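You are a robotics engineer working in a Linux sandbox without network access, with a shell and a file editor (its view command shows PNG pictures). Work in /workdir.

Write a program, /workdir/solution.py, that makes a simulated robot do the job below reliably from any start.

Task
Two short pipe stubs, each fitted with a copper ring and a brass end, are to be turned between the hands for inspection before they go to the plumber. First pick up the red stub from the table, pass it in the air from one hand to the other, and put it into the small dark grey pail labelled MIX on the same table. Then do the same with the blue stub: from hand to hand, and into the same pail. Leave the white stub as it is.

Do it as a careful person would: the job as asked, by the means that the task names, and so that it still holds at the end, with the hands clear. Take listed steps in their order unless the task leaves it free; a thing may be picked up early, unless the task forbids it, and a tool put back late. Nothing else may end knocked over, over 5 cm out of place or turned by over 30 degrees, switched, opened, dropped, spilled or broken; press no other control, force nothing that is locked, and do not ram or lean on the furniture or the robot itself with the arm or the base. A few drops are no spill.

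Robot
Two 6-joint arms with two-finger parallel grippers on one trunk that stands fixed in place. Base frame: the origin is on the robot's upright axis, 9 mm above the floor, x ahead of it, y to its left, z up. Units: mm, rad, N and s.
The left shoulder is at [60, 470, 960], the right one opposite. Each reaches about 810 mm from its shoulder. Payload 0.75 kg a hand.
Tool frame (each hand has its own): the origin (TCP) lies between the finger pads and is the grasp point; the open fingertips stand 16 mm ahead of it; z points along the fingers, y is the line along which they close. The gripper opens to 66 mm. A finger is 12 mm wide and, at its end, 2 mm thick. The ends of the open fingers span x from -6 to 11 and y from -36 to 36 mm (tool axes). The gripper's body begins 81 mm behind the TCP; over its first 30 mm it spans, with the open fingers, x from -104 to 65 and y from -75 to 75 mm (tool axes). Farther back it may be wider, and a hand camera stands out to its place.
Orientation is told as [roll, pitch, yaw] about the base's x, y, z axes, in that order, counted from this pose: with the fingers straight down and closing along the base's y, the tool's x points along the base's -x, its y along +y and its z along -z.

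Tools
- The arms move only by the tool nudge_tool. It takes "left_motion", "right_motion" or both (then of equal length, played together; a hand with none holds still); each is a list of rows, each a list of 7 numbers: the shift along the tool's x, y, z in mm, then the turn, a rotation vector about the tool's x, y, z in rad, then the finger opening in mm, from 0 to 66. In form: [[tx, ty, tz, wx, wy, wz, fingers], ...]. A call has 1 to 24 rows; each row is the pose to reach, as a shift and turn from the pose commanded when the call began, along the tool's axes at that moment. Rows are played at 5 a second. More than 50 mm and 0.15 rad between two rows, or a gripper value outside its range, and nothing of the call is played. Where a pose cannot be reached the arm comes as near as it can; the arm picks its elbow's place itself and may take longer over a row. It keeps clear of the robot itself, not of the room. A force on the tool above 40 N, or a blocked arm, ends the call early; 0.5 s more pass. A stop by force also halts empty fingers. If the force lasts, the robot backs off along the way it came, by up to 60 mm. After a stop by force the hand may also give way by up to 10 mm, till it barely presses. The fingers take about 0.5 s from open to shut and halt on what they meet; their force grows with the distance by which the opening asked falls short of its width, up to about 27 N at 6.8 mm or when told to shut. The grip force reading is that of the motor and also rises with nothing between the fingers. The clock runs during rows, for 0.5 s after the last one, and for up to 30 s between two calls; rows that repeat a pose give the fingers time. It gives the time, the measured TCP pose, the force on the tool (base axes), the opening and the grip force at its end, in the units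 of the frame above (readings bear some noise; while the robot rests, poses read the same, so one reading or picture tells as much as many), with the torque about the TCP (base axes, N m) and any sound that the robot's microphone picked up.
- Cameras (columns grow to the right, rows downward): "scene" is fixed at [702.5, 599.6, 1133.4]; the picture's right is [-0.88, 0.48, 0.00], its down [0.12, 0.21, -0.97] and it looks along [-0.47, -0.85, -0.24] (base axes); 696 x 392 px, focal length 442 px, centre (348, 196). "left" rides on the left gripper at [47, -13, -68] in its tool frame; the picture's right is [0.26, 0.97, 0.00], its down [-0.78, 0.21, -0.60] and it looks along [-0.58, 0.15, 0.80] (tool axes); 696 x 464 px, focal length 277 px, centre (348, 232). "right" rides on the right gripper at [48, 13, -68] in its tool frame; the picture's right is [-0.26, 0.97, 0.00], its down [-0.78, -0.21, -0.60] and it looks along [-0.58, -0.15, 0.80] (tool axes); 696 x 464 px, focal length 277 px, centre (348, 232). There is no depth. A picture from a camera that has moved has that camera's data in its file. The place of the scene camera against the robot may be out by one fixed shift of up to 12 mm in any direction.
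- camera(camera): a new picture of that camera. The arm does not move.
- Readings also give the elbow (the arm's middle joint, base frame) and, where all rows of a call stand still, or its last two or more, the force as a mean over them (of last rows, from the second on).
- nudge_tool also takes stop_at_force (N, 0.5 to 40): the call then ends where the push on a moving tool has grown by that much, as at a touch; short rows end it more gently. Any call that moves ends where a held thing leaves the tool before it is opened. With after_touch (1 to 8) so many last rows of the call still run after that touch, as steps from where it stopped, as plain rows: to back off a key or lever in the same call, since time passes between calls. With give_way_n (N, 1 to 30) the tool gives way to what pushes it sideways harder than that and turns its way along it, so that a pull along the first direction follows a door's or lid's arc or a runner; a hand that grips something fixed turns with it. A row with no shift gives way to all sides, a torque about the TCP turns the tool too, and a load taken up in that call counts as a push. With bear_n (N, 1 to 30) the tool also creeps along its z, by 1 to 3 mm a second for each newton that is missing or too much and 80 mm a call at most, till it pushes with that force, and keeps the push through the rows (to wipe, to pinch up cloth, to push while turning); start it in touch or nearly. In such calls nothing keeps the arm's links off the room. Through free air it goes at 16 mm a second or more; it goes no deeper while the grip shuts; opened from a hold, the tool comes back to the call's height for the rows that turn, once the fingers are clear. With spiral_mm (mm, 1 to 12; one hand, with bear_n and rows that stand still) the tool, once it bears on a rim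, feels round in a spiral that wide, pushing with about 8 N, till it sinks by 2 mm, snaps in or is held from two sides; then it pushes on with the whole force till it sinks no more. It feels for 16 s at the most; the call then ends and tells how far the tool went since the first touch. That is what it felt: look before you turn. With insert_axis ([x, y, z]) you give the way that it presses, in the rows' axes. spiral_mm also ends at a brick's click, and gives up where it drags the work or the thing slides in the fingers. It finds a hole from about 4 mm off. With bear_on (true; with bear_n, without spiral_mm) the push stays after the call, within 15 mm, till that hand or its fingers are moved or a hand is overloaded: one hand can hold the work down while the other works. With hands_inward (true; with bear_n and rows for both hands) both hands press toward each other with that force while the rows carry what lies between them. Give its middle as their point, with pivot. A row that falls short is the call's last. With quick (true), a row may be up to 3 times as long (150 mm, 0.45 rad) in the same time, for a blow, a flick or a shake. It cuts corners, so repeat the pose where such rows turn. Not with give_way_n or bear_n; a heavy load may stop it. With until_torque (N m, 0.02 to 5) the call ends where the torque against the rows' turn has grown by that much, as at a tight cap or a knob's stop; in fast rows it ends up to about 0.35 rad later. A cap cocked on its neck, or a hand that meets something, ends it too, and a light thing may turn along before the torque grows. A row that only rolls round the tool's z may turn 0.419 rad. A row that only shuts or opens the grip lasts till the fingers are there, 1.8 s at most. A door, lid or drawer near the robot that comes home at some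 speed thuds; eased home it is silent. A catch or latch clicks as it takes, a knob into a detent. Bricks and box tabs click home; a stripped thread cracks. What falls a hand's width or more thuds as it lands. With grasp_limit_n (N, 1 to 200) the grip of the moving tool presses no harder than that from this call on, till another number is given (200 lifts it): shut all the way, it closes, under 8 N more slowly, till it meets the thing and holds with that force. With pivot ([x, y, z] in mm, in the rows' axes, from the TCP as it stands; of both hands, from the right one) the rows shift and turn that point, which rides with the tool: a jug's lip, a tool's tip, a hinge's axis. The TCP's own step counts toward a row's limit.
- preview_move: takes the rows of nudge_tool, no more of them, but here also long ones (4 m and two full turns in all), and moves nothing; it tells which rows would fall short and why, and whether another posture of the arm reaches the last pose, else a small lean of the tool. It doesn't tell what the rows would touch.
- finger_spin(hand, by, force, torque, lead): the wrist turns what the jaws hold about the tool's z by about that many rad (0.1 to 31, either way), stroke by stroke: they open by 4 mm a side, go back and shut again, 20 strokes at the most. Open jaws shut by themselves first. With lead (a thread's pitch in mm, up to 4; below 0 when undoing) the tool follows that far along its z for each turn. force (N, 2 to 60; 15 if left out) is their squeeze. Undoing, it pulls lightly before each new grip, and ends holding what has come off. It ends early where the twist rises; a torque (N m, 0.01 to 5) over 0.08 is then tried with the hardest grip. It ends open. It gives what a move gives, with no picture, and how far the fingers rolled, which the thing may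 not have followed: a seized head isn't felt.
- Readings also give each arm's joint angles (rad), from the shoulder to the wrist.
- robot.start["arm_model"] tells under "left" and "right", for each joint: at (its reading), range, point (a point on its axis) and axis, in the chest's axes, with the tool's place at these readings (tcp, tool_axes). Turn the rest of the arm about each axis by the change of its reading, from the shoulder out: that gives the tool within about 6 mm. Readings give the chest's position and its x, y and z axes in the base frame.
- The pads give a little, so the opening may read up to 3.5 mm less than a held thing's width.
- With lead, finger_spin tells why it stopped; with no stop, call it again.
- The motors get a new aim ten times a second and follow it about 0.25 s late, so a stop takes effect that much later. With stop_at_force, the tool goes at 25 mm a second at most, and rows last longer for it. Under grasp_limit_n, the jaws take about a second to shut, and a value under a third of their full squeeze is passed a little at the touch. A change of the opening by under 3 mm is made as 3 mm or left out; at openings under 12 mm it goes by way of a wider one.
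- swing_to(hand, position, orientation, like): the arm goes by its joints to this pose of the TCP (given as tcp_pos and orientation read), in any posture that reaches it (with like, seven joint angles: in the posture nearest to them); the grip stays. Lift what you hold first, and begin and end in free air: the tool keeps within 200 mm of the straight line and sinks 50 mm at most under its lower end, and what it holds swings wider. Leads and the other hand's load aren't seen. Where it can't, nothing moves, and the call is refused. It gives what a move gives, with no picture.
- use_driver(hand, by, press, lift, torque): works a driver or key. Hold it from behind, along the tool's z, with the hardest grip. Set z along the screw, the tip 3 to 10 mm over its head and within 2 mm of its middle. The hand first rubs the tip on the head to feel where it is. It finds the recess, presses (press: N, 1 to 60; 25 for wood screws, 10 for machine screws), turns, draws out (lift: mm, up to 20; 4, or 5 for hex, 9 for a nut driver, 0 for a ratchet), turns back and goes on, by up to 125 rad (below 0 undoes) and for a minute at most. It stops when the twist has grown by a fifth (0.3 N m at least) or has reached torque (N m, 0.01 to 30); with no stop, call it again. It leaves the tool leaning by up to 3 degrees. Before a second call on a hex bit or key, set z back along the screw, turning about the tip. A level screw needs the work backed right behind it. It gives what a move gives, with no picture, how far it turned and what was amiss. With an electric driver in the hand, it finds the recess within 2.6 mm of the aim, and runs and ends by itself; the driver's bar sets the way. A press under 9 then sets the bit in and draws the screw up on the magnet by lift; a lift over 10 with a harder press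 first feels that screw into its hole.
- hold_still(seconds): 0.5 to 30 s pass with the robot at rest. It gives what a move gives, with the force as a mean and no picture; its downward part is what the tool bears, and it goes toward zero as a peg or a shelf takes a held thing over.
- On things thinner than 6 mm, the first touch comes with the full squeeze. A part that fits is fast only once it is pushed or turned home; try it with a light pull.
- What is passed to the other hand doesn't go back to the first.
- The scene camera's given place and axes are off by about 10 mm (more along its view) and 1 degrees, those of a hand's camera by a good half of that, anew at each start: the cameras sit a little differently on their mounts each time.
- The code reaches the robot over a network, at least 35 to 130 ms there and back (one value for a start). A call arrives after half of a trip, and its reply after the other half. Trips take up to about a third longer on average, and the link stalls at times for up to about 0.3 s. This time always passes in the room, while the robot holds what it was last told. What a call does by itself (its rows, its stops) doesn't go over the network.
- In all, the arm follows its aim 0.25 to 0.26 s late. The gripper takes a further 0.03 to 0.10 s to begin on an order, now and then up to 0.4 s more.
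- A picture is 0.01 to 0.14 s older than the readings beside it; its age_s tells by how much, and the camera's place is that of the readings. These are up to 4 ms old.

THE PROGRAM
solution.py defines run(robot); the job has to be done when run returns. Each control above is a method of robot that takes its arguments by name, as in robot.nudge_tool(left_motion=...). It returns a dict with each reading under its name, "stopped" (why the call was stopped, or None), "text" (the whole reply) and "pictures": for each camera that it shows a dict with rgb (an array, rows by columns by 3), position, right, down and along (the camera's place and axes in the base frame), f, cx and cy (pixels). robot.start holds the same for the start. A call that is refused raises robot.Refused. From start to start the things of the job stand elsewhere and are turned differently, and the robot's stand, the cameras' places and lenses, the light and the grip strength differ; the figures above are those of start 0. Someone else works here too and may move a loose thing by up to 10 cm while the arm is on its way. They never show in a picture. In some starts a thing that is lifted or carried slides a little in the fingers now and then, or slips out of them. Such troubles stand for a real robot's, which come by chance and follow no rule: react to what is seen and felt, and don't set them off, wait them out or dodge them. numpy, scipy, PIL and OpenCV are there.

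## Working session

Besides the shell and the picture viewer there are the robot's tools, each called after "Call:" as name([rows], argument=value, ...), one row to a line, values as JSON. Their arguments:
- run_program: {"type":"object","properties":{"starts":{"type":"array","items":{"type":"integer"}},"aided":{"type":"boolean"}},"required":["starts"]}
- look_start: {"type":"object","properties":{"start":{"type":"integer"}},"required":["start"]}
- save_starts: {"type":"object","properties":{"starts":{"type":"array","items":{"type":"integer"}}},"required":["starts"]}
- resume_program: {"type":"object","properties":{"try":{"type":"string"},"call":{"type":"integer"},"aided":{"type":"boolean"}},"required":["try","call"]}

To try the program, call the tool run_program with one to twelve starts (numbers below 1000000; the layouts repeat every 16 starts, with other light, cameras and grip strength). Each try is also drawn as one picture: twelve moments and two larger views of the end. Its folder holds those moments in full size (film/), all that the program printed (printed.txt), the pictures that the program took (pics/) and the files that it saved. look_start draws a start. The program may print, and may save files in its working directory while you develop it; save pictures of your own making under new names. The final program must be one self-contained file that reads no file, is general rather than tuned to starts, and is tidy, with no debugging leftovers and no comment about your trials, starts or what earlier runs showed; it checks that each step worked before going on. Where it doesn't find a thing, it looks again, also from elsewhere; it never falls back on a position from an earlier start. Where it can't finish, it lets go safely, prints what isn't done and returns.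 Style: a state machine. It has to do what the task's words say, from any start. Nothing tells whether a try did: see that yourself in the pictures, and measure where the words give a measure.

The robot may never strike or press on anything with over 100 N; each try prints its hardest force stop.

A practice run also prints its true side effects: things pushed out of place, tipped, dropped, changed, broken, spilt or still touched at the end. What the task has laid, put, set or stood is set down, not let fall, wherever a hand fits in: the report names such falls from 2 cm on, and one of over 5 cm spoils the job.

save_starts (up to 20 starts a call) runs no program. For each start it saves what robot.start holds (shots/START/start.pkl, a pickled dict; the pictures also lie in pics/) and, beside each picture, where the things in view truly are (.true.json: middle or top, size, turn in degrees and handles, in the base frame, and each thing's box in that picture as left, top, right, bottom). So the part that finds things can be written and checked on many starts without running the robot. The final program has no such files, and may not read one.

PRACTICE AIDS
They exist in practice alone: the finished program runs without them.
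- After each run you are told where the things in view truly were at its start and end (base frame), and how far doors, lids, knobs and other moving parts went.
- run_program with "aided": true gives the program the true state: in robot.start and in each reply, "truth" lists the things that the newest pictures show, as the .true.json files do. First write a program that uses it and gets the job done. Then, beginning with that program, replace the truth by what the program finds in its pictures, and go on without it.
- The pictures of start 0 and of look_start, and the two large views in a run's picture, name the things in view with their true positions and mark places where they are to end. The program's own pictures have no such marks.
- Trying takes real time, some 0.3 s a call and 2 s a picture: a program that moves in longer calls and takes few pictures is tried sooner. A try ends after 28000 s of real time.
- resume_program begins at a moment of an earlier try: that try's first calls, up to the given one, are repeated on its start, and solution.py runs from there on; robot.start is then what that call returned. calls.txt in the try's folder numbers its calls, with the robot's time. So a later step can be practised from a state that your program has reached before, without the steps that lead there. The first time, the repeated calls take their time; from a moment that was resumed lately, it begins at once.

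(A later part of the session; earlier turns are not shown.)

```bash
cd /workdir/dev; cat src/30_stub.py src/35_pail.py
```

```text
# ---------------------------------------------------------------- finding a stub

NOTHING, BRASS, PIPE, COPPER = range(4)
Sighting = namedtuple("Sighting", "pose merit doubt")


def place_doubt(covariance):
    return float(np.sqrt(np.linalg.eigvalsh(covariance[:3, :3])[-1]))


def stub_cylinders():
    return ((BLOCK_HALF - 1, PIPE_START, NECK_RADIUS, BRASS),
            (PIPE_START, PIPE_END, PIPE_RADIUS, PIPE),
            (RING_START, RING_END, RING_RADIUS, COPPER))


def material_maps(view, colour):
    """How much each pixel looks like each of a stub's materials."""
    a, b = view.chroma[..., 0], view.chroma[..., 1]
    if colour == "red":
        pipe = np.minimum(ramp(a - 1.2 * b, 0.3, 0.85), ramp(a, 0.1, 0.5))
    elif colour == "blue":
        pipe = ramp(-a - b, 0.55, 0.92)
    else:
        pipe = np.minimum(ramp(-a - b, 0.08, 0.22), ramp(-a - b, 0.7, 0.5))
        pipe *= ramp(view.value, 70, 110)
    if colour != "white":
        glare = ramp(-b, 0.05, 0.15) * ramp(view.value, 100, 130)
        enclosed = cv2.morphologyEx(pipe, cv2.MORPH_CLOSE, np.ones((33, 33), np.uint8))
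        pipe = np.maximum(pipe, np.minimum(glare, enclosed))
    brass = np.minimum(ramp(b, 0.08, 0.4), ramp(b - a, 0.0, 0.2)) * ramp(a, -0.35, -0.2)
    copper = np.minimum(ramp(a, 0.08, 0.3), ramp(a - 1.2 * b, 0.85, 0.3))
    copper = np.minimum(copper, ramp(b - a, 0.2, 0.0))
    return np.dstack([np.zeros_like(a), brass, pipe, copper]).astype(np.float32)


def stub_materials(view, pose, pixels):
    """The material that a stub in this pose shows at each pixel."""
    eye, rays = pose.to_local(view.pose.p), view.rays(pixels) @ pose.R + 1e-9
    half = BLOCK_HALF - 0.15 * BLOCK_ROUNDING
    planes = np.stack([(-half - eye) / rays, (half - eye) / rays])
    spans = [(planes.min(axis=0).max(axis=-1), planes.max(axis=0).min(axis=-1), BRASS)]
    square, dot = (rays[..., 1:] ** 2).sum(axis=-1), rays[..., 1:] @ eye[1:]
    for start, end, radius, material in stub_cylinders():
        root = np.sqrt(np.maximum(dot ** 2 - square * (eye[1:] @ eye[1:] - radius ** 2), 0))
        ends = np.stack([(start - eye[0]) / rays[..., 0], (end - eye[0]) / rays[..., 0]])
        spans.append((np.maximum((-dot - root) / square, ends.min(axis=0)),
                      np.minimum((-dot + root) / square, ends.max(axis=0)), material))
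    nearest, shown = np.full(square.shape, np.inf), np.full(square.shape, NOTHING)
    for enter, leave, material in spans:
        hit = (0 < enter) & (enter < leave) & (enter < nearest)
        nearest[hit], shown[hit] = enter[hit], material
    return shown


def stub_contours(eye):
    """Points and tangents of the lines that may bound a stub's parts, in the stub's frame."""
    points, tangents = [], []
    facing, distance = np.arctan2(eye[2], eye[1]), np.hypot(eye[1], eye[2])
    for start, end, radius, _ in stub_cylinders():
        spread = np.arccos(min(radius / distance, 1.0))
        for angle in (facing - spread, facing + spread):
            for x in np.arange(start + 2, end - 1, 3.0):
                points.append([x, radius * np.cos(angle), radius * np.sin(angle)])
                tangents.append([1, 0, 0])
    for x, radius in ((PIPE_END, PIPE_RADIUS), (PIPE_START, PIPE_RADIUS),
                      *itertools.product((RING_START, RING_END), (PIPE_RADIUS, RING_RADIUS))):
        for angle in facing + np.arange(20) * np.pi / 10:
            points.append([x, radius * np.cos(angle), radius * np.sin(angle)])
            tangents.append([0, -np.sin(angle), np.cos(angle)])
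    core = BLOCK_HALF - BLOCK_ROUNDING
    for axis, first, second in itertools.product(range(3), (-1, 1), (-1, 1)):
        along, u, v = np.roll(np.eye(3), axis, axis=0) * [[1], [first], [second]]
        if (eye @ u > core) != (eye @ v > core):
            sight = eye - core * (u + v)
            outward = unit(abs(sight @ v) * u + abs(sight @ u) * v)
            for t in np.linspace(-core, core, 5):
                points.append(core * (u + v) + BLOCK_ROUNDING * outward + t * along)
                tangents.append(along)
    return np.array(points), np.array(tangents, float)


def stub_edges(view, pose):
    """The contour points that show, their normals in the picture and the materials each side."""
    points, tangents = stub_contours(pose.to_local(view.pose.p))
    pixels = view.project(pose.to_base(points))
    normals = view.normals(pose.to_base(points), tangents @ pose.R.T)
    depth = view.pose.to_local(pose.to_base(points))[:, 2:]
    gap = np.where(points[:, :1] <= BLOCK_HALF, 2.0, 0.1) * view.f / np.maximum(depth, 20)
    before, after = stub_materials(view, pose, [pixels - gap * normals, pixels + gap * normals])
    keep = (before != after) & view.is_free(pixels)
    return points[keep], normals[keep], before[keep], after[keep]


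class StubSearch:
    """Fits the stub of one colour to a view. Spill is how much that colour beside it counts against."""

    def __init__(self, view, colour, spill=1.0):
        self.view, self.spill = view, spill
        self.maps = material_maps(view, colour)
        self.mask = (self.maps[..., PIPE] > 0.5).astype(np.uint8) & view.free
        # Glare and deep shade turn a coloured pipe grey, so grey counts less against it.
        grey = (view.tint() < 0.25) | (view.value < 35)
        self.against = np.where(grey & (colour != "white"), 0.4, 1.0)

    def patches(self, point, normal):
        """The two ends of each pipe-sized patch of the pipe's colour, laid on a plane."""
        count, labels, stats, _ = cv2.connectedComponentsWithStats(self.mask, connectivity=4)
        for label in range(1, count):
            if stats[label, cv2.CC_STAT_AREA] < 30:
                continue
            rows, columns = np.nonzero(labels == label)
            spots = self.view.on_plane(np.column_stack([columns, rows]), point, normal)
            middle = spots.mean(axis=0)
            axes = np.linalg.eigh(np.cov(spots.T))[1]
            low, high = np.percentile((spots - middle) @ axes, [0.5, 99.5], axis=0)
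            if 18 < high[2] - low[2] < 130 and 6 < high[1] - low[1] < 50:
                yield middle + low[2] * axes[:, 2], middle + high[2] * axes[:, 2]

    def merit(self, pose):
        """From 0 to 1: how well the picture's colours agree with a stub in this pose."""
        view = self.view
        box = pose.to_base(grid([-BLOCK_HALF, PIPE_END + 7], [-13, 13], [-13, 13]))
        if view.pose.to_local(box)[:, 2].max() < 20:
            return 0.0
        region = np.zeros_like(view.free)
        cv2.fillConvexPoly(region, cv2.convexHull(view.project(box).astype(np.int32)), 1)
        rows, columns = np.nonzero(region & view.free)
        stride = len(rows) // 2500 + 1
        rows, columns = rows[::stride], columns[::stride]
        shown = stub_materials(view, pose, np.column_stack([columns, rows]))
        likeness, lit = self.maps[rows, columns], view.value[rows, columns] > 60
        coloured, on_pipe = likeness[:, PIPE] > 0.4, shown == PIPE
        if on_pipe.sum() < 20:
            return 0.0
        hits, missed = (coloured & on_pipe).sum(), self.against[rows, columns][on_pipe & ~coloured].sum()
        overlap = hits / (hits + missed + self.spill * (coloured & ~on_pipe).sum())
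        metal = ((shown == BRASS) | (shown == COPPER)) & lit
        metal_found = (likeness[metal, shown[metal]] > 0.25).sum()
        return float(overlap * min(1.0, 0.2 + 1.6 * (metal_found + 4) / (metal.sum() + 10)))

    def refine(self, pose, belief, reaches):
        """Fits the stub's edges; belief(pose) gives the residuals of what is known beforehand."""
        def moved(d):
            spin = pose.R @ turn([0, d[3], d[4]])
            return Pose(pose.p + d[:3] + RING_END * (pose.R[:, 0] - spin[:, 0]), spin)

        def residuals(d):
            return ((view.project(moved(d).to_base(points)) - found) * normals).sum(axis=1)

        view, covariance = self.view, None
        for reach_mm in reaches:
            points, normals, before, after = stub_edges(view, pose)
            if len(points) < 15:
                return None
            depth = view.pose.to_local(pose.to_base(points.mean(axis=0)))[2]
            reach = np.clip(reach_mm * view.f / max(depth, 30), 2, 30)
            lines, offsets = view.scan_lines(view.project(pose.to_base(points)), normals, reach)
            likeness, rows = sample(self.maps, lines), np.arange(len(points))
            found, rise = view.strongest_rise(likeness[rows, :, after] - likeness[rows, :, before],
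                                              lines, offsets)
            found = view.sharpen(found, normals)
            weights = ramp(rise, 0.12, 0.4) / max(1.0, reach / 3) ** 2
            step, covariance = robust_step(residuals, weights, lambda d: belief(moved(d)), 5, 0.7 * reach)
            pose = moved(step)
        return Sighting(pose, self.merit(pose), place_doubt(covariance))

    def best(self, guesses, belief):
        fits = [self.refine(pose, belief, (7, 6, 4, 3, 2))
                for pose in sorted(guesses, key=self.merit)[-4:]]
        best = max(filter(None, fits), key=lambda fit: fit.merit, default=None)
        best = best and self.refine(best.pose, belief, (2, 1.5, 1, 1))
        return best if best and best.merit > 0.6 else None


def guesses_from(near, far):
    """Poses of a lying stub whose coloured patch runs from near the ring to far."""
    axes = axes_along(far - near, UP)
    return [Pose(far - (PIPE_END + 2) * axes[:, 0], axes), Pose(near - RING_END * axes[:, 0], axes)]


def find_lying_stub(view, colour, level, level_doubt, expected=None):
    """Looks for a stub anywhere on the table, whose top is at about this level."""
    search = StubSearch(view, colour)
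    guesses = [expected] if expected else []
    for a, b in search.patches((level + 9) * UP, UP):
        if 100 < a[0] < 900 and abs(a[1]) < 600:
            guesses += guesses_from(a, b) + guesses_from(b, a)

    def belief(pose):
        return np.array([(pose.p[2] - level - BLOCK_HALF) / level_doubt,
                         (pose.R[2, 0] + 0.03) / 0.06])

    return search.best(guesses, belief)


def pinched(held):
    """A stub's pose in the tool's frame once the fingers have pushed it into their mid-plane."""
    return Pose(held.p * [1, 0, 1], axes_along(held.R[:, 0] * [1, 0, 1], held.R[:, 2] * [1, 0, 1]))


def find_held_stub(view, colour, tool, held, tool_doubt):
    """Looks for a stub that was last known at held in the tool's frame and may have slid since."""
    search = StubSearch(view, colour, spill=0.3)
    coloured = np.array([(RING_END + PIPE_END) / 2, 0, 0])
    sights = [unit((a + b) / 2 - view.pose.p)
              for a, b in search.patches((tool @ held).to_base(coloured), view.pose.R[:, 2])]
    guesses = []
    for angle in np.radians(np.arange(-96, 97, 8)):
        swung = tool @ Pose(PAD - rot_y(angle) @ PAD, rot_y(angle)) @ held
        guesses += [swung.shifted(slide * swung.R[:, 0]) for slide in (0, -10, 10)]
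        offset = swung.to_base(coloured) - view.pose.p
        shifts = [(offset @ sight) * sight - offset for sight in sights]
        guesses += [swung.shifted(s) for s in shifts if np.linalg.norm(s) < 6 + 3 * tool_doubt]

    def belief(pose):
        now = tool.inverse() @ pose
        gripped = now.to_base(now.to_local(PAD) * [1, 0, 0])
        return np.r_[(gripped - PAD) / np.hypot([5, 1, 5], tool_doubt),
                     (now.to_local(PAD) - held.to_local(PAD))[0] / 20,
                     (now.R[:, 0] - held.R[:, 0]) / [0.5, 0.05, 0.5]]

    return search.best(guesses, belief)


# ---------------------------------------------------------------- finding the pail

def pail_contours(eye):
    """Outline and rim line of the pail as points and tangents, in its frame (origin at its foot)."""
    facing, distance = np.arctan2(eye[1], eye[0]), max(np.hypot(eye[0], eye[1]), 1e-6)
    flare = (PAIL_RIM_RADIUS - PAIL_FOOT_RADIUS) / PAIL_HEIGHT
    spread = np.arccos(min((PAIL_FOOT_RADIUS + flare * eye[2]) / distance, 1.0))
    around = np.linspace(-np.pi, np.pi, 72, endpoint=False)

    def arc(angles, radius, z):
        c, s = np.cos(facing + angles), np.sin(facing + angles)
        return np.column_stack([radius * c, radius * s, z + 0 * c]), np.column_stack([s, -c, 0 * c])

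    parts = [arc(around[np.abs(around) >= spread], PAIL_RIM_RADIUS, PAIL_HEIGHT),
             arc(around[np.abs(around) < spread], PAIL_FOOT_RADIUS, 0.0)]
    for side in (-1, 1) if spread > 0 else ():
        foot = arc(np.array([side * spread]), PAIL_FOOT_RADIUS, 0.0)[0]
        wall = arc(np.array([side * spread]), PAIL_RIM_RADIUS, PAIL_HEIGHT)[0] - foot
        parts.append((foot + np.linspace(0.1, 0.9, 8)[:, None] * wall,
                      np.tile(-side * unit(wall), (8, 1))))
    outline = tuple(np.vstack(column) for column in zip(*parts))
    return outline, arc(around[np.abs(around) < spread - 0.3],
                        PAIL_RIM_RADIUS - PAIL_WALL / 2, PAIL_HEIGHT)


def unlike_pail(view):
    """Low on the pail's dark neutral grey, high on the table even where that is shaded."""
    warmth = view.chroma.sum(axis=2) + 0.4
    coloured = np.clip(np.maximum(warmth, view.tint() - 0.2), 0, 0.5) * ramp(view.value, 25, 60)
    return (np.log(view.value + 30) + coloured).astype(np.float32)


def pail_outline(view, pose):
    points, tangents = pail_contours(pose.to_local(view.pose.p))[0]
    return points, view.normals(pose.to_base(points), tangents @ pose.R.T)


def pail_merits(view, contrast, pose, shifts, gap_mm):
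    """For the pail shifted by each of the shifts: how well its outline and its grey show."""
    points, normals = pail_outline(view, pose)
    middle = pose.to_base([0, 0, 0.6 * PAIL_HEIGHT])
    gap = max(2.0, gap_mm * view.f / max(view.pose.to_local(middle)[2], 80))
    pixels = view.project(pose.to_base(points) + shifts[:, None])
    inside, outside = pixels - gap * normals, pixels + gap * normals
    free = view.is_free(inside) & view.is_free(outside)
    edge = ramp(sample(contrast, outside) - sample(contrast, inside), 0.1, 0.45)
    centres = view.project(middle + shifts)[:, None]
    body = np.concatenate([centres + k * (pixels[:, ::2] - centres) for k in (0.3, 0.6, 0.8)], 1)
    grey = (sample(view.value, body) < 150) & (np.abs(sample(view.chroma, body).sum(-1) + 0.4) < 0.3)
    body_free = view.is_free(body)
    return ((edge * free).sum(axis=1) / np.maximum(free.sum(axis=1), 0.35 * len(points))
            * ramp((grey & body_free).sum(axis=1) / (body_free.sum(axis=1) + 1), 0.3, 0.65))


def refine_pail(view, contrast, pose, belief):
    def moved(d):
        lean = turn([d[3], d[4], 0]) @ pose.R
        return Pose(pose.p + d[:3] + PAIL_HEIGHT * (pose.R[:, 2] - lean[:, 2]), lean)

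    def residuals(d):
        return ((view.project(moved(d).to_base(points)) - found) * normals).sum(axis=1)

    light = np.log(view.value + 30)
    covariance = None
    for reach_mm in (16, 12, 8, 6, 4, 3, 2, 2):
        scale = view.f / max(view.pose.to_local(pose.to_base(PAIL_HEIGHT * UP))[2], 80)
        reach = max(3.0, reach_mm * scale)
        points, normals = pail_outline(view, pose)
        lines, offsets = view.scan_lines(view.project(pose.to_base(points)), normals, reach)
        found, rise = view.strongest_rise(sample(contrast, lines), lines, offsets)
        found, weights = view.sharpen(found, normals), ramp(rise, 0.08, 0.25)
        rim, tangents = pail_contours(pose.to_local(view.pose.p))[1]
        if len(rim) and reach_mm <= 6:
            across = view.normals(pose.to_base(rim), tangents @ pose.R.T)
            lines = view.scan_lines(view.project(pose.to_base(rim)), across, reach)[0]
            gap = (1.0 + 0.7 * PAIL_WALL * scale) * across[:, None]
            ridge = sample(light, lines) - np.maximum(sample(light, lines - gap),
                                                      sample(light, lines + gap))
            ridge = np.maximum(ridge, 0) * view.is_free(lines)
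            crest = (ridge >= 0.7 * ridge.max(axis=1, keepdims=True))[..., None]
            points, normals = np.vstack([points, rim]), np.vstack([normals, across])
            found = np.vstack([found, (lines * crest).sum(axis=1) / crest.sum(axis=1)])
            weights = np.r_[weights, 0.5 * ramp(ridge.max(axis=1), 0.03, 0.1)]
        step, covariance = robust_step(residuals, weights * (3 / reach) ** 2,
                                       lambda d: belief(moved(d)), 5, 0.7 * reach)
        pose = moved(step)
    merit = pail_merits(view, contrast, pose, np.zeros((1, 3)), 2.0)[0]
    return Sighting(pose, float(merit), place_doubt(covariance))


def find_pail(view, around, span, level_doubt, lean_doubt):
    """Looks for the pail within span of a point on the table's top."""
    contrast = unlike_pail(view)
    near = grid(np.arange(-24, 25, 8), np.arange(-24, 25, 8), [0])
    tiles = 56 * np.arange(-round(span / 56), round(span / 56) + 1)
    guesses = []
    for tile in around + grid(tiles, tiles, [0]):
        merits = pail_merits(view, contrast, Pose(tile, np.eye(3)), near, 8.0)
        guesses.append((merits.max(), tile + near[merits.argmax()]))

    def belief(pose):
        return np.r_[(pose.p[2] - around[2]) / level_doubt, pose.R[:2, 2] / lean_doubt,
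                     (pose.p - around)[:2] / 300]

    fits = [refine_pail(view, contrast, Pose(foot, np.eye(3)), belief)
            for merit, foot in sorted(guesses, key=lambda guess: -guess[0])[:3] if merit > 0.3]
    best = max(fits, key=lambda fit: fit.merit - 0.02 * fit.doubt, default=None)
    return best if best and best.merit > 0.6 else None


def find_stub_in_pail(view, colour, pail, foot):
    """The stub's pose, if its colour shows in the pail's mouth; foot is where it should stand."""
    search = StubSearch(view, colour)
    pixels = np.column_stack(np.nonzero(search.mask)[::-1])
    mouth = pail.to_base(PAIL_HEIGHT * UP)
    inside = np.linalg.norm(view.on_plane(pixels, mouth, UP) - mouth, axis=1) < PAIL_RIM_RADIUS - 7
    if inside.sum() * (np.linalg.norm(mouth - view.pose.p) / view.f) ** 2 < 25:
        return None
    sight = view.rays(np.median(pixels[inside], axis=0))

    def rising_from(spot):
        offset, reach = spot - view.pose.p, BLOCK_HALF + (RING_END + PIPE_END) / 2
        short = np.sqrt(max(reach ** 2 - offset @ offset + (offset @ sight) ** 2, 0))
        axes = axes_along((offset @ sight - short) * sight - offset, view.pose.R[:, 0])
        return Pose(spot + BLOCK_HALF * axes[:, 0], axes)

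    def belief(pose):
        return (pose.p - foot - (BLOCK_HALF + 2) * UP) / [20, 20, 2]

    spots = foot + grid(range(-48, 49, 12), range(-48, 49, 12), [0])
    seen = search.best([rising_from(spot) for spot in spots], belief)
    return seen.pose if seen and seen.doubt < 8 else rising_from(foot)
```

```bash
cd /workdir/dev; cat src/40_arm.py src/45_calib.py
```

```text
# ---------------------------------------------------------------- the arms

UPPER_ARM, UPPER_ARM_CRANK, FOREARM, WRIST_TO_TCP = 305.85, 0.19595, 300.0, 199.74
JOINT_LOW = np.array([-0.3, -0.9, 0.5, -1.7, 0.25, -2.95])
JOINT_HIGH = np.array([1.7, 1.17, 2.7, 1.7, 2.1, 2.95])
JOINT_FRICTION = np.array([3.5, 17.5, 7.5, 3.0, 4.5, 3.0]) / 1000
RESTING_POSTURE = np.array([0.5, -0.15, 1.75, 0.0, 1.5, 0.0])
FAST, SLOW = 28.0, 11.0


class Trouble(Exception):
    """A step didn't go as planned."""


class Link:
    """The robot and its latest readings."""

    def __init__(self, robot):
        self.robot = robot
        self.readings = robot.start

    def nudge(self, hand, rows):
        try:
            self.readings = self.robot.nudge_tool(**{hand + "_motion": rows})
        except self.robot.Refused as refusal:
            raise Trouble(f"a move of the {hand} hand was refused: {refusal}") from refusal
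        return self.readings

    def picture(self, camera):
        return self.robot.camera(camera=camera)["pictures"][camera]


def camera_pose(picture):
    axes = np.column_stack([picture["right"], picture["down"], picture["along"]])
    return Pose(np.array(picture["position"], float), Rotation.from_matrix(axes).as_matrix())


def strain(joints):
    """The cost of a posture: it grows near the joints' ends and with a stretched arm."""
    if joints is None:
        return np.inf
    room = np.minimum(joints - JOINT_LOW, JOINT_HIGH - joints)
    wanted = np.array([0.2, 0.15, 0.55, 0.7, 0.45, 0.35])
    return np.inf if room.min() < 0.06 else 6 * float((ramp(room, wanted, 0) ** 2).sum())


class Arm:
    """One arm with its gripper and camera. Its joints and poses are true ones, not as read."""

    def __init__(self, link, name):
        self.link, self.name = link, name
        self.mirror = 1 if name == "right" else -1
        self.shoulder = np.array([60.0, -470.0 * self.mirror, 960.0])
        self.joint_offset = np.zeros(6)
        self.opening = WIDE_OPEN
        self.table_colour = np.array([0.12, 0.2])
        angles = link.readings[name + "_orientation"]
        read = Pose(np.array(link.readings[name + "_tcp_pos"]),
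                    Rotation.from_euler("xyz", angles).as_matrix() @ FINGERS_DOWN)
        self.mount = self.given_mount = read.inverse() @ camera_pose(link.readings["pictures"][name])
        self.command = self.read_joints
        self.sag = np.zeros(6)
        self.heading = np.zeros(6)

    @property
    def read_joints(self):
        return np.delete(self.link.readings[self.name + "_joint angles"], 2)

    @property
    def joints(self):
        return self.read_joints + self.joint_offset

    @property
    def pose(self):
        return self.pose_at(self.joints)

    @property
    def width(self):
        return self.link.readings[self.name + "_width"]

    @property
    def is_holding(self):
        return self.opening == 0 and self.width > 6

    def pose_at(self, q):
        plane = rot_z(self.mirror * q[0])
        upper, fore = plane @ rot_y(q[1] + UPPER_ARM_CRANK), plane @ rot_y(q[1] + q[2])
        hand = fore @ rot_z(self.mirror * q[3]) @ rot_y(q[4]) @ rot_z(self.mirror * q[5])
        reach = UPPER_ARM * upper + FOREARM * fore + WRIST_TO_TCP * hand
        return Pose(self.shoulder + reach[:, 2], hand)

    def joints_for(self, pose):
        wrist = pose.advanced(-WRIST_TO_TCP).p - self.shoulder
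        cosine = (wrist @ wrist - UPPER_ARM ** 2 - FOREARM ** 2) / (2 * UPPER_ARM * FOREARM)
        if abs(cosine) > 1:
            return None
        bend, bearing = np.arccos(cosine), np.arctan2(wrist[1], wrist[0])
        lean = (np.arctan2(np.hypot(wrist[0], wrist[1]), wrist[2])
                - np.arctan2(FOREARM * np.sin(bend), UPPER_ARM + FOREARM * cosine))
        m = (rot_z(bearing) @ rot_y(lean + bend)).T @ pose.R
        q = np.array([bearing, lean - UPPER_ARM_CRANK, bend + UPPER_ARM_CRANK,
                      np.arctan2(m[1, 2], m[0, 2]), np.arccos(np.clip(m[2, 2], -1, 1)),
                      np.arctan2(m[2, 1], -m[2, 0])])
        q[[0, 3, 5]] *= self.mirror
        return q if np.all((JOINT_LOW < q) & (q < JOINT_HIGH)) else None

    def view_of(self, picture, read_joints, width):
        tool = self.pose_at(read_joints + self.joint_offset)
        view = View(picture, tool @ self.mount)
        view.hide_fingers(tool, width)
        view.chroma -= self.table_colour
        return view

    def adjust_camera(self, shots, level):
        """Finds how the camera sits and renders colours, from (picture, read joints) pairs."""
        pictures = [picture for picture, _ in shots]
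        fits = [fit_camera_mount(some, self.width, self.given_mount) for some in (pictures, pictures[:1])]
        self.mount = max(fits, key=lambda fit: fit[1])[0]
        casts = [table_chroma(self.view_of(*shot, self.width), level) for shot in shots]
        self.table_colour += np.median([cast for cast in casts if cast is not None] or [0], axis=0)

    def look(self):
        return self.view_of(self.link.picture(self.name), self.read_joints, self.width)

    def line_to(self, goal, pace):
        """The postures along a straight line of the TCP, one for each row."""
        start = self.pose
        swing = turn_vector(start.R.T @ goal.R)
        count = int(max(np.linalg.norm(goal.p - start.p), 220 * np.linalg.norm(swing)) / pace) + 1
        path = [self.joints_for(between(start, goal, t)) for t in np.arange(1, count + 1) / count]
        if any(q is None for q in path) or np.abs(np.diff([self.joints] + path, axis=0)).max() > 1:
            raise Trouble(f"the {self.name} hand can't reach {goal.p.round()} in a line")
        return path

    def arc(self, start, goal):
        """The postures along an even turn of all joints, one for each row."""
        fine = np.linspace(start, goal, 13)
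        poses = [self.pose_at(q) for q in fine]
        longest = max(max(np.linalg.norm(b.p - a.p), 220 * np.linalg.norm(b.R - a.R) / 2 ** 0.5)
                      for a, b in zip(poses, poses[1:]))
        return list(np.linspace(start, goal, int(12 * longest / FAST) + 2)[1:])

    def aims_for(self, path):
        """Joint commands that lead each joint by its sag and, the way it turns, by its friction."""
        aims, at, aim = [], self.joints, self.command
        for q in path:
            turning = np.abs(q - at) > 0.0015
            heading = np.where(turning, np.sign(q - at), self.heading)
            lead = self.sag + JOINT_FRICTION * heading - self.joint_offset
            if not aims:
                aims.append(np.where(turning, at + lead, aim))
            aim, at, self.heading = np.where(turning, q + lead, aim), np.where(turning, q, at), heading
            aims.append(aim)
        return aims + [aim]

    def play(self, aims):
        """Sends joint commands as rows; gives why they were stopped, or None."""
        steps = [self.command]
        for aim in aims:
            hop = self.pose_at(steps[-1]).inverse() @ self.pose_at(aim)
            count = int(max(np.linalg.norm(hop.p) / 45, np.linalg.norm(turn_vector(hop.R)) / 0.14))
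            steps += list(np.linspace(steps[-1], aim, count + 2)[1:])
        for first in range(1, len(steps), 24):
            origin, chunk = self.pose_at(self.command).inverse(), steps[first:first + 24]
            moves = [origin @ self.pose_at(q) for q in chunk]
            reply = self.link.nudge(self.name, [np.r_[m.p, turn_vector(m.R), self.opening].tolist()
                                                for m in moves])
            self.command = chunk[-1]
            if reply["stopped"] or "out of reach" in reply["text"]:
                self.command = self.read_joints
                return reply["stopped"] or "it fell short"
        return None

    def follow(self, path):
        before = self.read_joints
        stop = self.play(self.aims_for(path))
        if not stop:
            sliding = (self.read_joints - before) * self.heading > 0.003
            lag = self.command - self.read_joints - self.sag
            excess = lag - np.clip(lag, -JOINT_FRICTION, JOINT_FRICTION)
            self.sag += np.where(sliding, 0.7 * (lag - JOINT_FRICTION * self.heading), excess)
        return stop

    def slide_to(self, goal, pace=SLOW, within=None):
        """Moves in a straight line; with within, corrects until the TCP is that near the goal."""
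        for _ in range(3 if within else 1):
            stop = self.follow(self.line_to(goal, pace))
            miss = np.linalg.norm(self.pose.p - goal.p)
            if stop or miss > 20:
                raise Trouble(f"the {self.name} hand didn't get through: {stop or 'it is held up'}")
            if within and miss < within:
                return

    def swing_through(self, postures):
        corners = [self.joints, *postures]
        stop = self.follow([q for a, b in zip(corners, corners[1:]) for q in self.arc(a, b)])
        if stop:
            raise Trouble(f"the {self.name} hand didn't get through: {stop}")

    def set_opening(self, opening):
        self.opening = float(opening)
        self.play([self.command] * 2)


# ---------------------------------------------------------------- calibration

Observation = namedtuple("Observation", "arm read_joints name points doubt")


def landmarks(name):
    return np.array([[0, 0, 0], [0, 0, PAIL_HEIGHT] if name == "pail" else [PIPE_END, 0, 0]], float)


def resting_pose(name, x, y, yaw, level):
    if name == "pail":
        return Pose(np.array([x, y, level]), np.eye(3))
    return Pose(np.array([x, y, level + BLOCK_HALF + 0.5]), rot_z(yaw) @ rot_y(0.033))


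def observe(arm, picture, read_joints, level, level_doubt, lean_doubt):
    """The things that a picture shows well, each as its landmarks in the camera's frame."""
    view = arm.view_of(picture, read_joints, arm.width)
    sightings = {colour: find_lying_stub(view, colour, level, level_doubt)
                 for colour in ("red", "blue", "white")}
    sightings["pail"] = find_pail(view, np.r_[WORK_AREA + [50, 0], level], 220, level_doubt, lean_doubt)
    return [Observation(arm, read_joints, name, view.pose.to_local(seen.pose.to_base(landmarks(name))),
                        seen.doubt) for name, seen in sightings.items() if seen and seen.doubt < 6]


def calibrate(arms, observations):
    """Finds the joint offsets with which all views agree on one level table with still things.

    Sets the arms' offsets; gives the table's level and the things' poses.
    """
    names = sorted({seen.name for seen in observations})
    first = len(arms) * 6 + 1

    def camera(x, seen):
        offset = x[6 * arms.index(seen.arm):][:6]
        return seen.arm.pose_at(seen.read_joints + offset) @ seen.arm.mount

    def thing(x, name):
        return resting_pose(name, *x[first + 3 * names.index(name):][:3], x[first - 1])

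    def residuals(x):
        misses = []
        for seen in observations:
            miss = camera(x, seen).to_local(thing(x, seen.name).to_base(landmarks(seen.name)))
            miss -= seen.points
            sight, distance = unit(seen.points), np.linalg.norm(seen.points[0])
            depth = (miss * sight).sum(axis=1, keepdims=True) * sight
            misses.append((miss - depth) / (0.004 * distance) + depth / (seen.doubt + 0.01 * distance))
        return np.ravel(misses)

    x = np.zeros(first + 3 * len(names))
    x[:first - 1] = np.ravel([arm.joint_offset for arm in arms])
    for i, name in enumerate(names):
        ends = np.median([camera(x, seen).to_base(seen.points)
                          for seen in observations if seen.name == name], axis=0)
        axis = ends[1] - ends[0]
        x[first + 3 * i:][:3] = ends[0, 0], ends[0, 1], np.arctan2(axis[1], axis[0])
        x[first - 1] += (ends[0, 2] - (name != "pail") * BLOCK_HALF) / len(names)
    usual = np.tile([0.02, 0.012, 0.015, 0.05, 0.05, 0.07], len(arms))
    for scale in (60, 40, 20, 10, 6, 5, 4, 4):
        x = x + robust_step(lambda d: residuals(x + d), 0.5,
                            lambda d: (x + d)[:first - 1] / usual, len(x), scale)[0]
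    for i, arm in enumerate(arms):
        arm.joint_offset = x[6 * i:][:6]
    return x[first - 1], {name: thing(x, name) for name in names}
```

```bash
cd /workdir/dev; cat src/50_plan.py src/55_choose.py
```

```text
# ---------------------------------------------------------------- keeping clear

# The hand behind its fingers as boxes in the tool frame: rail, camera, motor, housing, wrist.
HAND_BOXES = (((-26, -75, -104), (26, 75, -79)), ((26, -26, -92), (66, 26, -66)),
              ((-35, -18, -135), (20, 18, -104)), ((-104, -24, -140), (-35, 24, -92)),
              ((-38, -38, -225), (38, 38, -135)))
PLATFORM_FRONT, PLATFORM_TOP = 195.0, 836.0
CLUTTER_HEIGHT = 100.0


def box_surface(low, high):
    points = grid(*[np.linspace(a, b, int((b - a) / 13) + 2) for a, b in zip(low, high)])
    return points[((points == low) | (points == high)).any(axis=1)]


HAND_BODY = np.vstack([box_surface(*box) for box in HAND_BOXES])


@functools.cache
def finger_points(width):
    rising = FINGER_SECTIONS[::-1]
    heights = np.r_[np.arange(16.5, -15, -4.5), np.arange(-15, -80, -7)]
    sections = np.column_stack([heights] + [np.interp(heights, rising[:, 0], column)
                                            for column in rising.T[1:]])
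    corners = np.vstack([finger_corners(side, width, sections) for side in (-1, 1)])
    return np.vstack([corners.reshape(-1, 3), corners[:, 1::2].mean(axis=1)])


def hand_points(width):
    return np.vstack([HAND_BODY, finger_points(round(width))])


@functools.cache
def stub_points():
    around = np.arange(8) * np.pi / 4
    hoops = [[x, radius * np.cos(a), radius * np.sin(a)] for start, end, radius, _ in stub_cylinders()
             for x in np.linspace(start, end, int((end - start) / 12) + 2) for a in around]
    return np.vstack([hoops, grid(*[[1 - BLOCK_HALF, BLOCK_HALF - 1]] * 3)])


def corner_gap(a, b):
    """Signed distance from the corner region in which both a and b are negative."""
    return np.hypot(np.maximum(a, 0), np.maximum(b, 0)) + np.minimum(np.maximum(a, b), 0)


def stub_gap(stub, points):
    local = stub.to_local(points)
    outside = np.abs(local) - BLOCK_HALF
    gaps = [corner_gap(outside[..., 0], corner_gap(outside[..., 1], outside[..., 2])).min()]
    off_axis = np.hypot(local[..., 1], local[..., 2])
    for start, end, radius, _ in stub_cylinders():
        along = np.maximum(start - local[..., 0], local[..., 0] - end)
        gaps.append(corner_gap(along, off_axis - radius).min())
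    return float(min(gaps))


def cloud_gap(cloud, points):
    return float(min(KDTree(cloud).query(points, distance_upper_bound=60)[0].min(), 60))


def crowding(gap, least, ample):
    """The cost of passing an obstacle with this gap."""
    return np.inf if gap < least else 10 * float(ramp(gap, ample, least)) ** 2


class Table:
    """What is known of the table and the things on it."""

    def __init__(self, level):
        self.level = level
        self.pail = None
        self.stubs = {}
        self.clutter = None

    def map_clutter(self, views):
        """Marks the ground that strongly coloured, bulky things cover in all views of it."""
        xs, ys = np.arange(150, 800, 10), np.arange(-400, 600, 10)
        cells = grid(xs, ys, [self.level])
        bare, covered = np.zeros(len(cells)), np.zeros(len(cells))
        for view in views:
            pixels = view.project(cells)
            lit = view.is_free(pixels) & (sample(view.value, pixels) > 45)
            coloured = np.abs(sample(view.chroma, pixels)).sum(axis=1) > 0.6
            bare += lit & ~coloured
            covered += lit & coloured
        taken = (covered > bare).reshape(len(xs), len(ys)).astype(np.uint8)
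        taken = cv2.morphologyEx(taken, cv2.MORPH_OPEN, np.ones((5, 5), np.uint8))
        gaps = 10 * cv2.distanceTransform(1 - taken, cv2.DIST_L2, 5) - 8
        self.clutter = (np.minimum(gaps, 1000).T.copy(), cells[0, :2])

    def pail_gap(self, points, hollow=False):
        local = points - self.pail.p
        flare = (PAIL_RIM_RADIUS - PAIL_FOOT_RADIUS) * ramp(local[..., 2], 0, PAIL_HEIGHT)
        outside = np.hypot(local[..., 0], local[..., 1]) - PAIL_FOOT_RADIUS - flare
        if hollow:
            outside = np.maximum(outside, -outside - PAIL_WALL)
        return float(corner_gap(outside, local[..., 2] - PAIL_HEIGHT).min())

    def room_gap(self, points):
        """The gap to the robot's own platform and to the clutter."""
        gaps, corner = self.clutter
        beside = sample(gaps, (points[..., :2] - corner) / 10)
        return float(min(corner_gap(points[..., 0] - PLATFORM_FRONT, points[..., 2] - PLATFORM_TOP).min(),
                         corner_gap(beside, points[..., 2] - self.level - CLUTTER_HEIGHT).min()))

    def stubs_gap(self, points, but=None):
        return min([stub_gap(pose, points) for colour, pose in self.stubs.items() if colour != but],
                   default=np.inf)


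# ---------------------------------------------------------------- choosing poses

Choice = namedtuple("Choice", "cost plan")
# A grip is the tool's pose in the stub's frame, and the opening with which the fingers get there.
Grip = namedtuple("Grip", "tool opening")
Placing = namedtuple("Placing", "above down")
TIP_GAP = 3.0
HOVER, STAND_OFF = 90.0, 70.0
TAKING_OPENING, PLACING_OPENING = 44.0, 32.0
PAIL_FLOOR = 4.0


def cheapest(options, complete=lambda plan: (0, plan)):
    """The best of (cost, plan) pairs; complete(plan) gives a further cost and the full plan."""
    best = Choice(np.inf, None)
    for cost, plan in sorted(options, key=lambda option: option[0]):
        if cost >= best.cost:
            break
        further, full = complete(plan)
        if cost + further < best.cost:
            best = Choice(cost + further, full)
    return best


def degrees(first, last, step):
    return np.radians(np.arange(first, last + 1, step))


def effort(arm, pose, start):
    """The strain of reaching a pose, and a little for the way there from the start posture."""
    joints = arm.joints_for(pose)
    return np.inf if joints is None else strain(joints) + 0.15 * ((joints - start) ** 2).sum()


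def grip_pose(along, depth, roll, pitch, flipped=False):
    """The tool closing across the stub's axis at along, its fingertips depth beyond that point.

    Pitch 0 is square to the axis; at a quarter turn the hand lies beyond the pipe's open end.
    """
    axes = rot_x(roll) @ rot_y(pitch) @ FINGERS_DOWN @ rot_z(np.pi * flipped)
    return Pose(np.array([along, 0, 0]) - axes @ (FINGERTIP - depth * UP), axes)


def end_grip(roll):
    """The second hand's grip, on the open end and nearly along the pipe, to reach into the pail."""
    return grip_pose(PIPE_END - 20, 4.0, roll, np.radians(68))


def facing(arm, target, tilt, bank, spin, spot):
    """A pose, tilted outward from the shoulder, that has the target at spot in its frame."""
    outward = unit((target - arm.shoulder) * [1, 1, 0])
    axes = axes_along(outward, UP) @ rot_y(-tilt) @ rot_x(bank) @ rot_z(spin) @ FINGERS_DOWN
    return Pose(target - axes @ spot, axes)


def plan_lookout(arm, target):
    """A pose from which the hand's camera looks down at a point of the table, as steeply as can be."""
    options = []
    for tilt, spin, ahead in itertools.product(degrees(0, 36, 12), degrees(-150, 150, 30), (10, 60)):
        pose = facing(arm, target, tilt, 0, spin, np.array([-ahead, 0, 270]))
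        slant = angle_between(pose.to_base(arm.mount.p) - target, UP)
        if pose.p[2] > target[2] + PAIL_HEIGHT + 50:
            options.append((effort(arm, pose, arm.joints) + 12 * slant ** 2, pose))
    return cheapest(options).plan


def plan_pick(arm, table, colour, ways):
    """The best grip on a lying stub. Ways are (cost, along, pitch, flipped) to choose from."""
    stub = table.stubs[colour]
    options = []
    for (cost, along, pitch, flipped), opening in itertools.product(ways, (46, 40, 34)):
        for roll in degrees(-8, 8, 8) if along < BLOCK_HALF else degrees(-24, 24, 8):
            tool = stub @ grip_pose(along, 0, roll, pitch, flipped)
            lowest = tool.to_base(finger_points(opening))[:, 2].min()
            depth = min((lowest - table.level - TIP_GAP) / -tool.R[2, 2], 9.0)
            reach = max(strain(arm.joints_for(tool.advanced(d))) for d in (depth, -HOVER))
            options.append((cost + reach + 10 * roll ** 2 + ((46 - opening) / 9) ** 2
                            + 0.5 * crowding(depth, 0.5, 6),
                            Grip(grip_pose(along, depth, roll, pitch, flipped), opening)))

    def complete(grip):
        tools = [(stub @ grip.tool).advanced(-back) for back in (0, 30, 60, HOVER)]
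        points = np.vstack([tool.to_base(hand_points(grip.opening)) for tool in tools])
        return (crowding(table.pail_gap(points), 4, 20) + crowding(table.room_gap(points), 6, 25)
                + crowding(tools[0].to_base(HAND_BODY)[:, 2].min() - table.level, 8, 25)
                + crowding(table.stubs_gap(points, but=colour), -4, 6)), grip

    return cheapest(options, complete).plan


def ways_to_pass_on():
    """Grips on the brass block or the ring; they leave the open end to the other hand."""
    return [(cost + 3 * pitch ** 2 + 2.5 * flipped, along, pitch, flipped)
            for cost, along in ((0.0, 0.0), (1.5, (RING_START + RING_END) / 2))
            for pitch in degrees(-45, 45, 15) for flipped in (False, True)]


def ways_to_place(arm, table, side):
    """Grips near either end, with what it would cost to put the stub into the pail that way."""
    ways = []
    for (along, beyond), pitch, flipped in itertools.product(
            ((PIPE_END - 14, 1), (0.0, -1)), degrees(0, 45, 15), (False, True)):
        held = grip_pose(along, 5.0, 0, beyond * pitch, flipped).inverse()
        ways.append((plan_placing(arm, table, held, side).cost, along, beyond * pitch, flipped))
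    return ways


def plan_handover(giver, taker, table, held):
    """The giver's pose and the taker's grip for passing a stub, low over a free part of the table."""
    rolls = degrees(0, 330, 30)
    giving = [Pose(np.zeros(3), rot_x(roll)) @ held.inverse() for roll in rolls]
    taking = [end_grip(roll) for roll in rolls]
    hand = hand_points(TAKING_OPENING)
    swept = np.vstack([hand, hand - STAND_OFF * UP])
    meeting = [crowding(cloud_gap(giving[0].to_base(swept), grip.to_base(swept)), 12, 45)
               for grip in taking]
    upright = np.array([0.9, 0.5, 1.3, 0.0, 0.9, 0.0])

    def cost_of(arm, pose, start):
        cost = effort(arm, pose, start)
        if cost > 8:
            return np.inf
        points = pose.to_base(swept)
        return (cost + strain(arm.joints_for(pose.advanced(-STAND_OFF)))
                + crowding(min(table.pail_gap(points), table.room_gap(points),
                               points[:, 2].min() - table.level - 2 * BLOCK_HALF), 12, 35))

    def complete(middle):
        options = []
        for lean, heading in itertools.product(degrees(15, 60, 15), rolls):
            axes = rot_z(heading) @ rot_y(lean - np.pi / 2)
            stub = Pose(middle - RING_END * axes[:, 0], axes)
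            gives = [cost_of(giver, stub @ tool, giver.joints) for tool in giving]
            if min(gives) < np.inf:
                takes = [cost_of(taker, stub @ tool, upright) for tool in taking]
                options += [(2 * lean ** 2 + gives[i] + takes[j] + meeting[j - i], (stub, i, j))
                            for i, j in itertools.product(range(len(rolls)), repeat=2)]
        cost, best = cheapest(options)
        return cost, best and (best[0] @ giving[best[1]], taking[best[2] - best[1]])

    spots = []
    for shift in grid(range(-60, 41, 25), range(-20, 141, 40), (110, 150, 200)):
        ground = np.r_[WORK_AREA + shift[:2], table.level + BLOCK_HALF][None]
        white = stub_gap(table.stubs["white"], ground) if "white" in table.stubs else np.inf
        spots.append((shift[2] / 40 + (np.hypot(*shift[:2]) / 90) ** 2
                      + 0.4 * crowding(white, -20, 110) + crowding(table.pail_gap(ground), 35, 75),
                      np.r_[ground[0, :2], table.level + shift[2]]))
    return cheapest(spots, complete).plan


def free_end(held):
    """In the tool's frame: the stub's end that is far from the fingers, and its axis from there."""
    if held.to_local(PAD)[0] > RING_END:
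        return held.to_base([-BLOCK_HALF, 0, 0]), held.R[:, 0]
    return held.to_base([PIPE_END, 0, 0]), -held.R[:, 0]


def plan_placing(arm, table, held, side):
    """Poses above the pail and down in it that stand a held stub on its floor, to one side."""
    frame = axes_along((arm.shoulder - table.pail.p) * [1, 1, 0], UP)
    end, axis = free_end(held)
    stub, hand = held.to_base(stub_points()), hand_points(PLACING_OPENING)
    both = np.vstack([stub, hand])
    standing = axes_along(UP, np.array([1.0, 0, 0])) @ axes_along(axis, np.array([0, 1.0, 0])).T
    feet = [foot for foot in grid(range(-32, 33, 8), range(-36, 37, 12), [0]) if np.hypot(*foot[:2]) < 39]

    def entry(down, above):
        points = np.vstack([between(above, down, t).to_base(both) for t in (0.2, 0.4, 0.6, 0.8)])
        return (crowding(table.pail_gap(points, hollow=True), 2, 15)
                + 0.3 * crowding(table.stubs_gap(points), -20, 8)), Placing(above, down)

    def with_entry(down):
        cost = strain(arm.joints_for(down))
        if cost < np.inf:
            cost += (crowding(table.pail_gap(down.to_base(hand), hollow=True), 2, 20)
                     + crowding(table.pail_gap(down.to_base(stub), hollow=True), 2, 15))
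        return cost, down

    def with_above(down):
        options = []
        for lean, inward in itertools.product(degrees(0, 16, 8), (0, 20, 40)):
            axes = turn(lean * frame[:, 1]) @ down.R
            foot = np.r_[down.to_base(end)[:2], table.pail.p[2] + PAIL_HEIGHT + 35]
            above = Pose(foot + inward * frame[:, 0] - axes @ end, axes)
            options.append((strain(arm.joints_for(above)) + lean + inward / 200, above))
        return cheapest(options, functools.partial(entry, down))

    def with_foot(tool):
        options = []
        for foot in feet:
            cost, down = with_entry(tool.shifted(frame @ foot))
            options.append((cost + (foot[0] / 40) ** 2 + ((foot[1] - 20 * side) / 18) ** 2, down))
        return cheapest(options, with_above)

    options = []
    for lean, bank, spin in itertools.product(degrees(-40, 32, 8), degrees(-36, 36, 12),
                                              degrees(0, 330, 30)):
        axes = frame @ turn([-bank, lean, 0]) @ rot_z(spin) @ standing
        if axes[2, 2] > -0.4:
            continue
        lowest = np.r_[(axes @ end)[:2], (stub @ axes[2]).min()]
        tool = Pose(table.pail.p + PAIL_FLOOR * UP - lowest, axes)
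        if arm.joints_for(tool.shifted(10 * frame[:, 0])) is not None:
            cost = 4 * lean ** 2 + 12 * (bank - 0.15 * side) ** 2
            options += [(cost + 0.6 * fall, tool.shifted(fall * UP)) for fall in (0, 12, 30)]
    return cheapest(options, with_foot)


def plan_route(arm, table, goal, load, other):
    """Postures by which the arm, with load as points in its tool frame, gets clear to the goal."""
    start, end = arm.joints, arm.joints_for(goal)
    if end is None:
        return None
    other_hand = other.pose.to_base(hand_points(other.width))

    def raised(joints, height):
        lift = np.array([0, -1.3, 0.6, 0, 0.7, 0]) / 560
        return [np.clip(joints + height * lift, JOINT_LOW, JOINT_HIGH)] if height else []

    def gap_at(joints):
        points = arm.pose_at(joints).to_base(load)
        return min(table.pail_gap(points), table.room_gap(points), cloud_gap(other_hand, points),
                   points[:, 2].min() - table.level - 2 * BLOCK_HALF)

    at_ends = min(gap_at(start), gap_at(end))

    def complete(route):
        corners = [start, *route]
        gap = min(gap_at(q) for a, b in zip(corners, corners[1:]) for q in arm.arc(a, b))
        return crowding(gap, min(8, at_ends - 6), min(35, at_ends)), route

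    return cheapest([((up + down) / 80, raised(start, up) + raised(end, down) + [end])
                     for up, down in itertools.product((0, 50, 100, 170), repeat=2)], complete).plan
```

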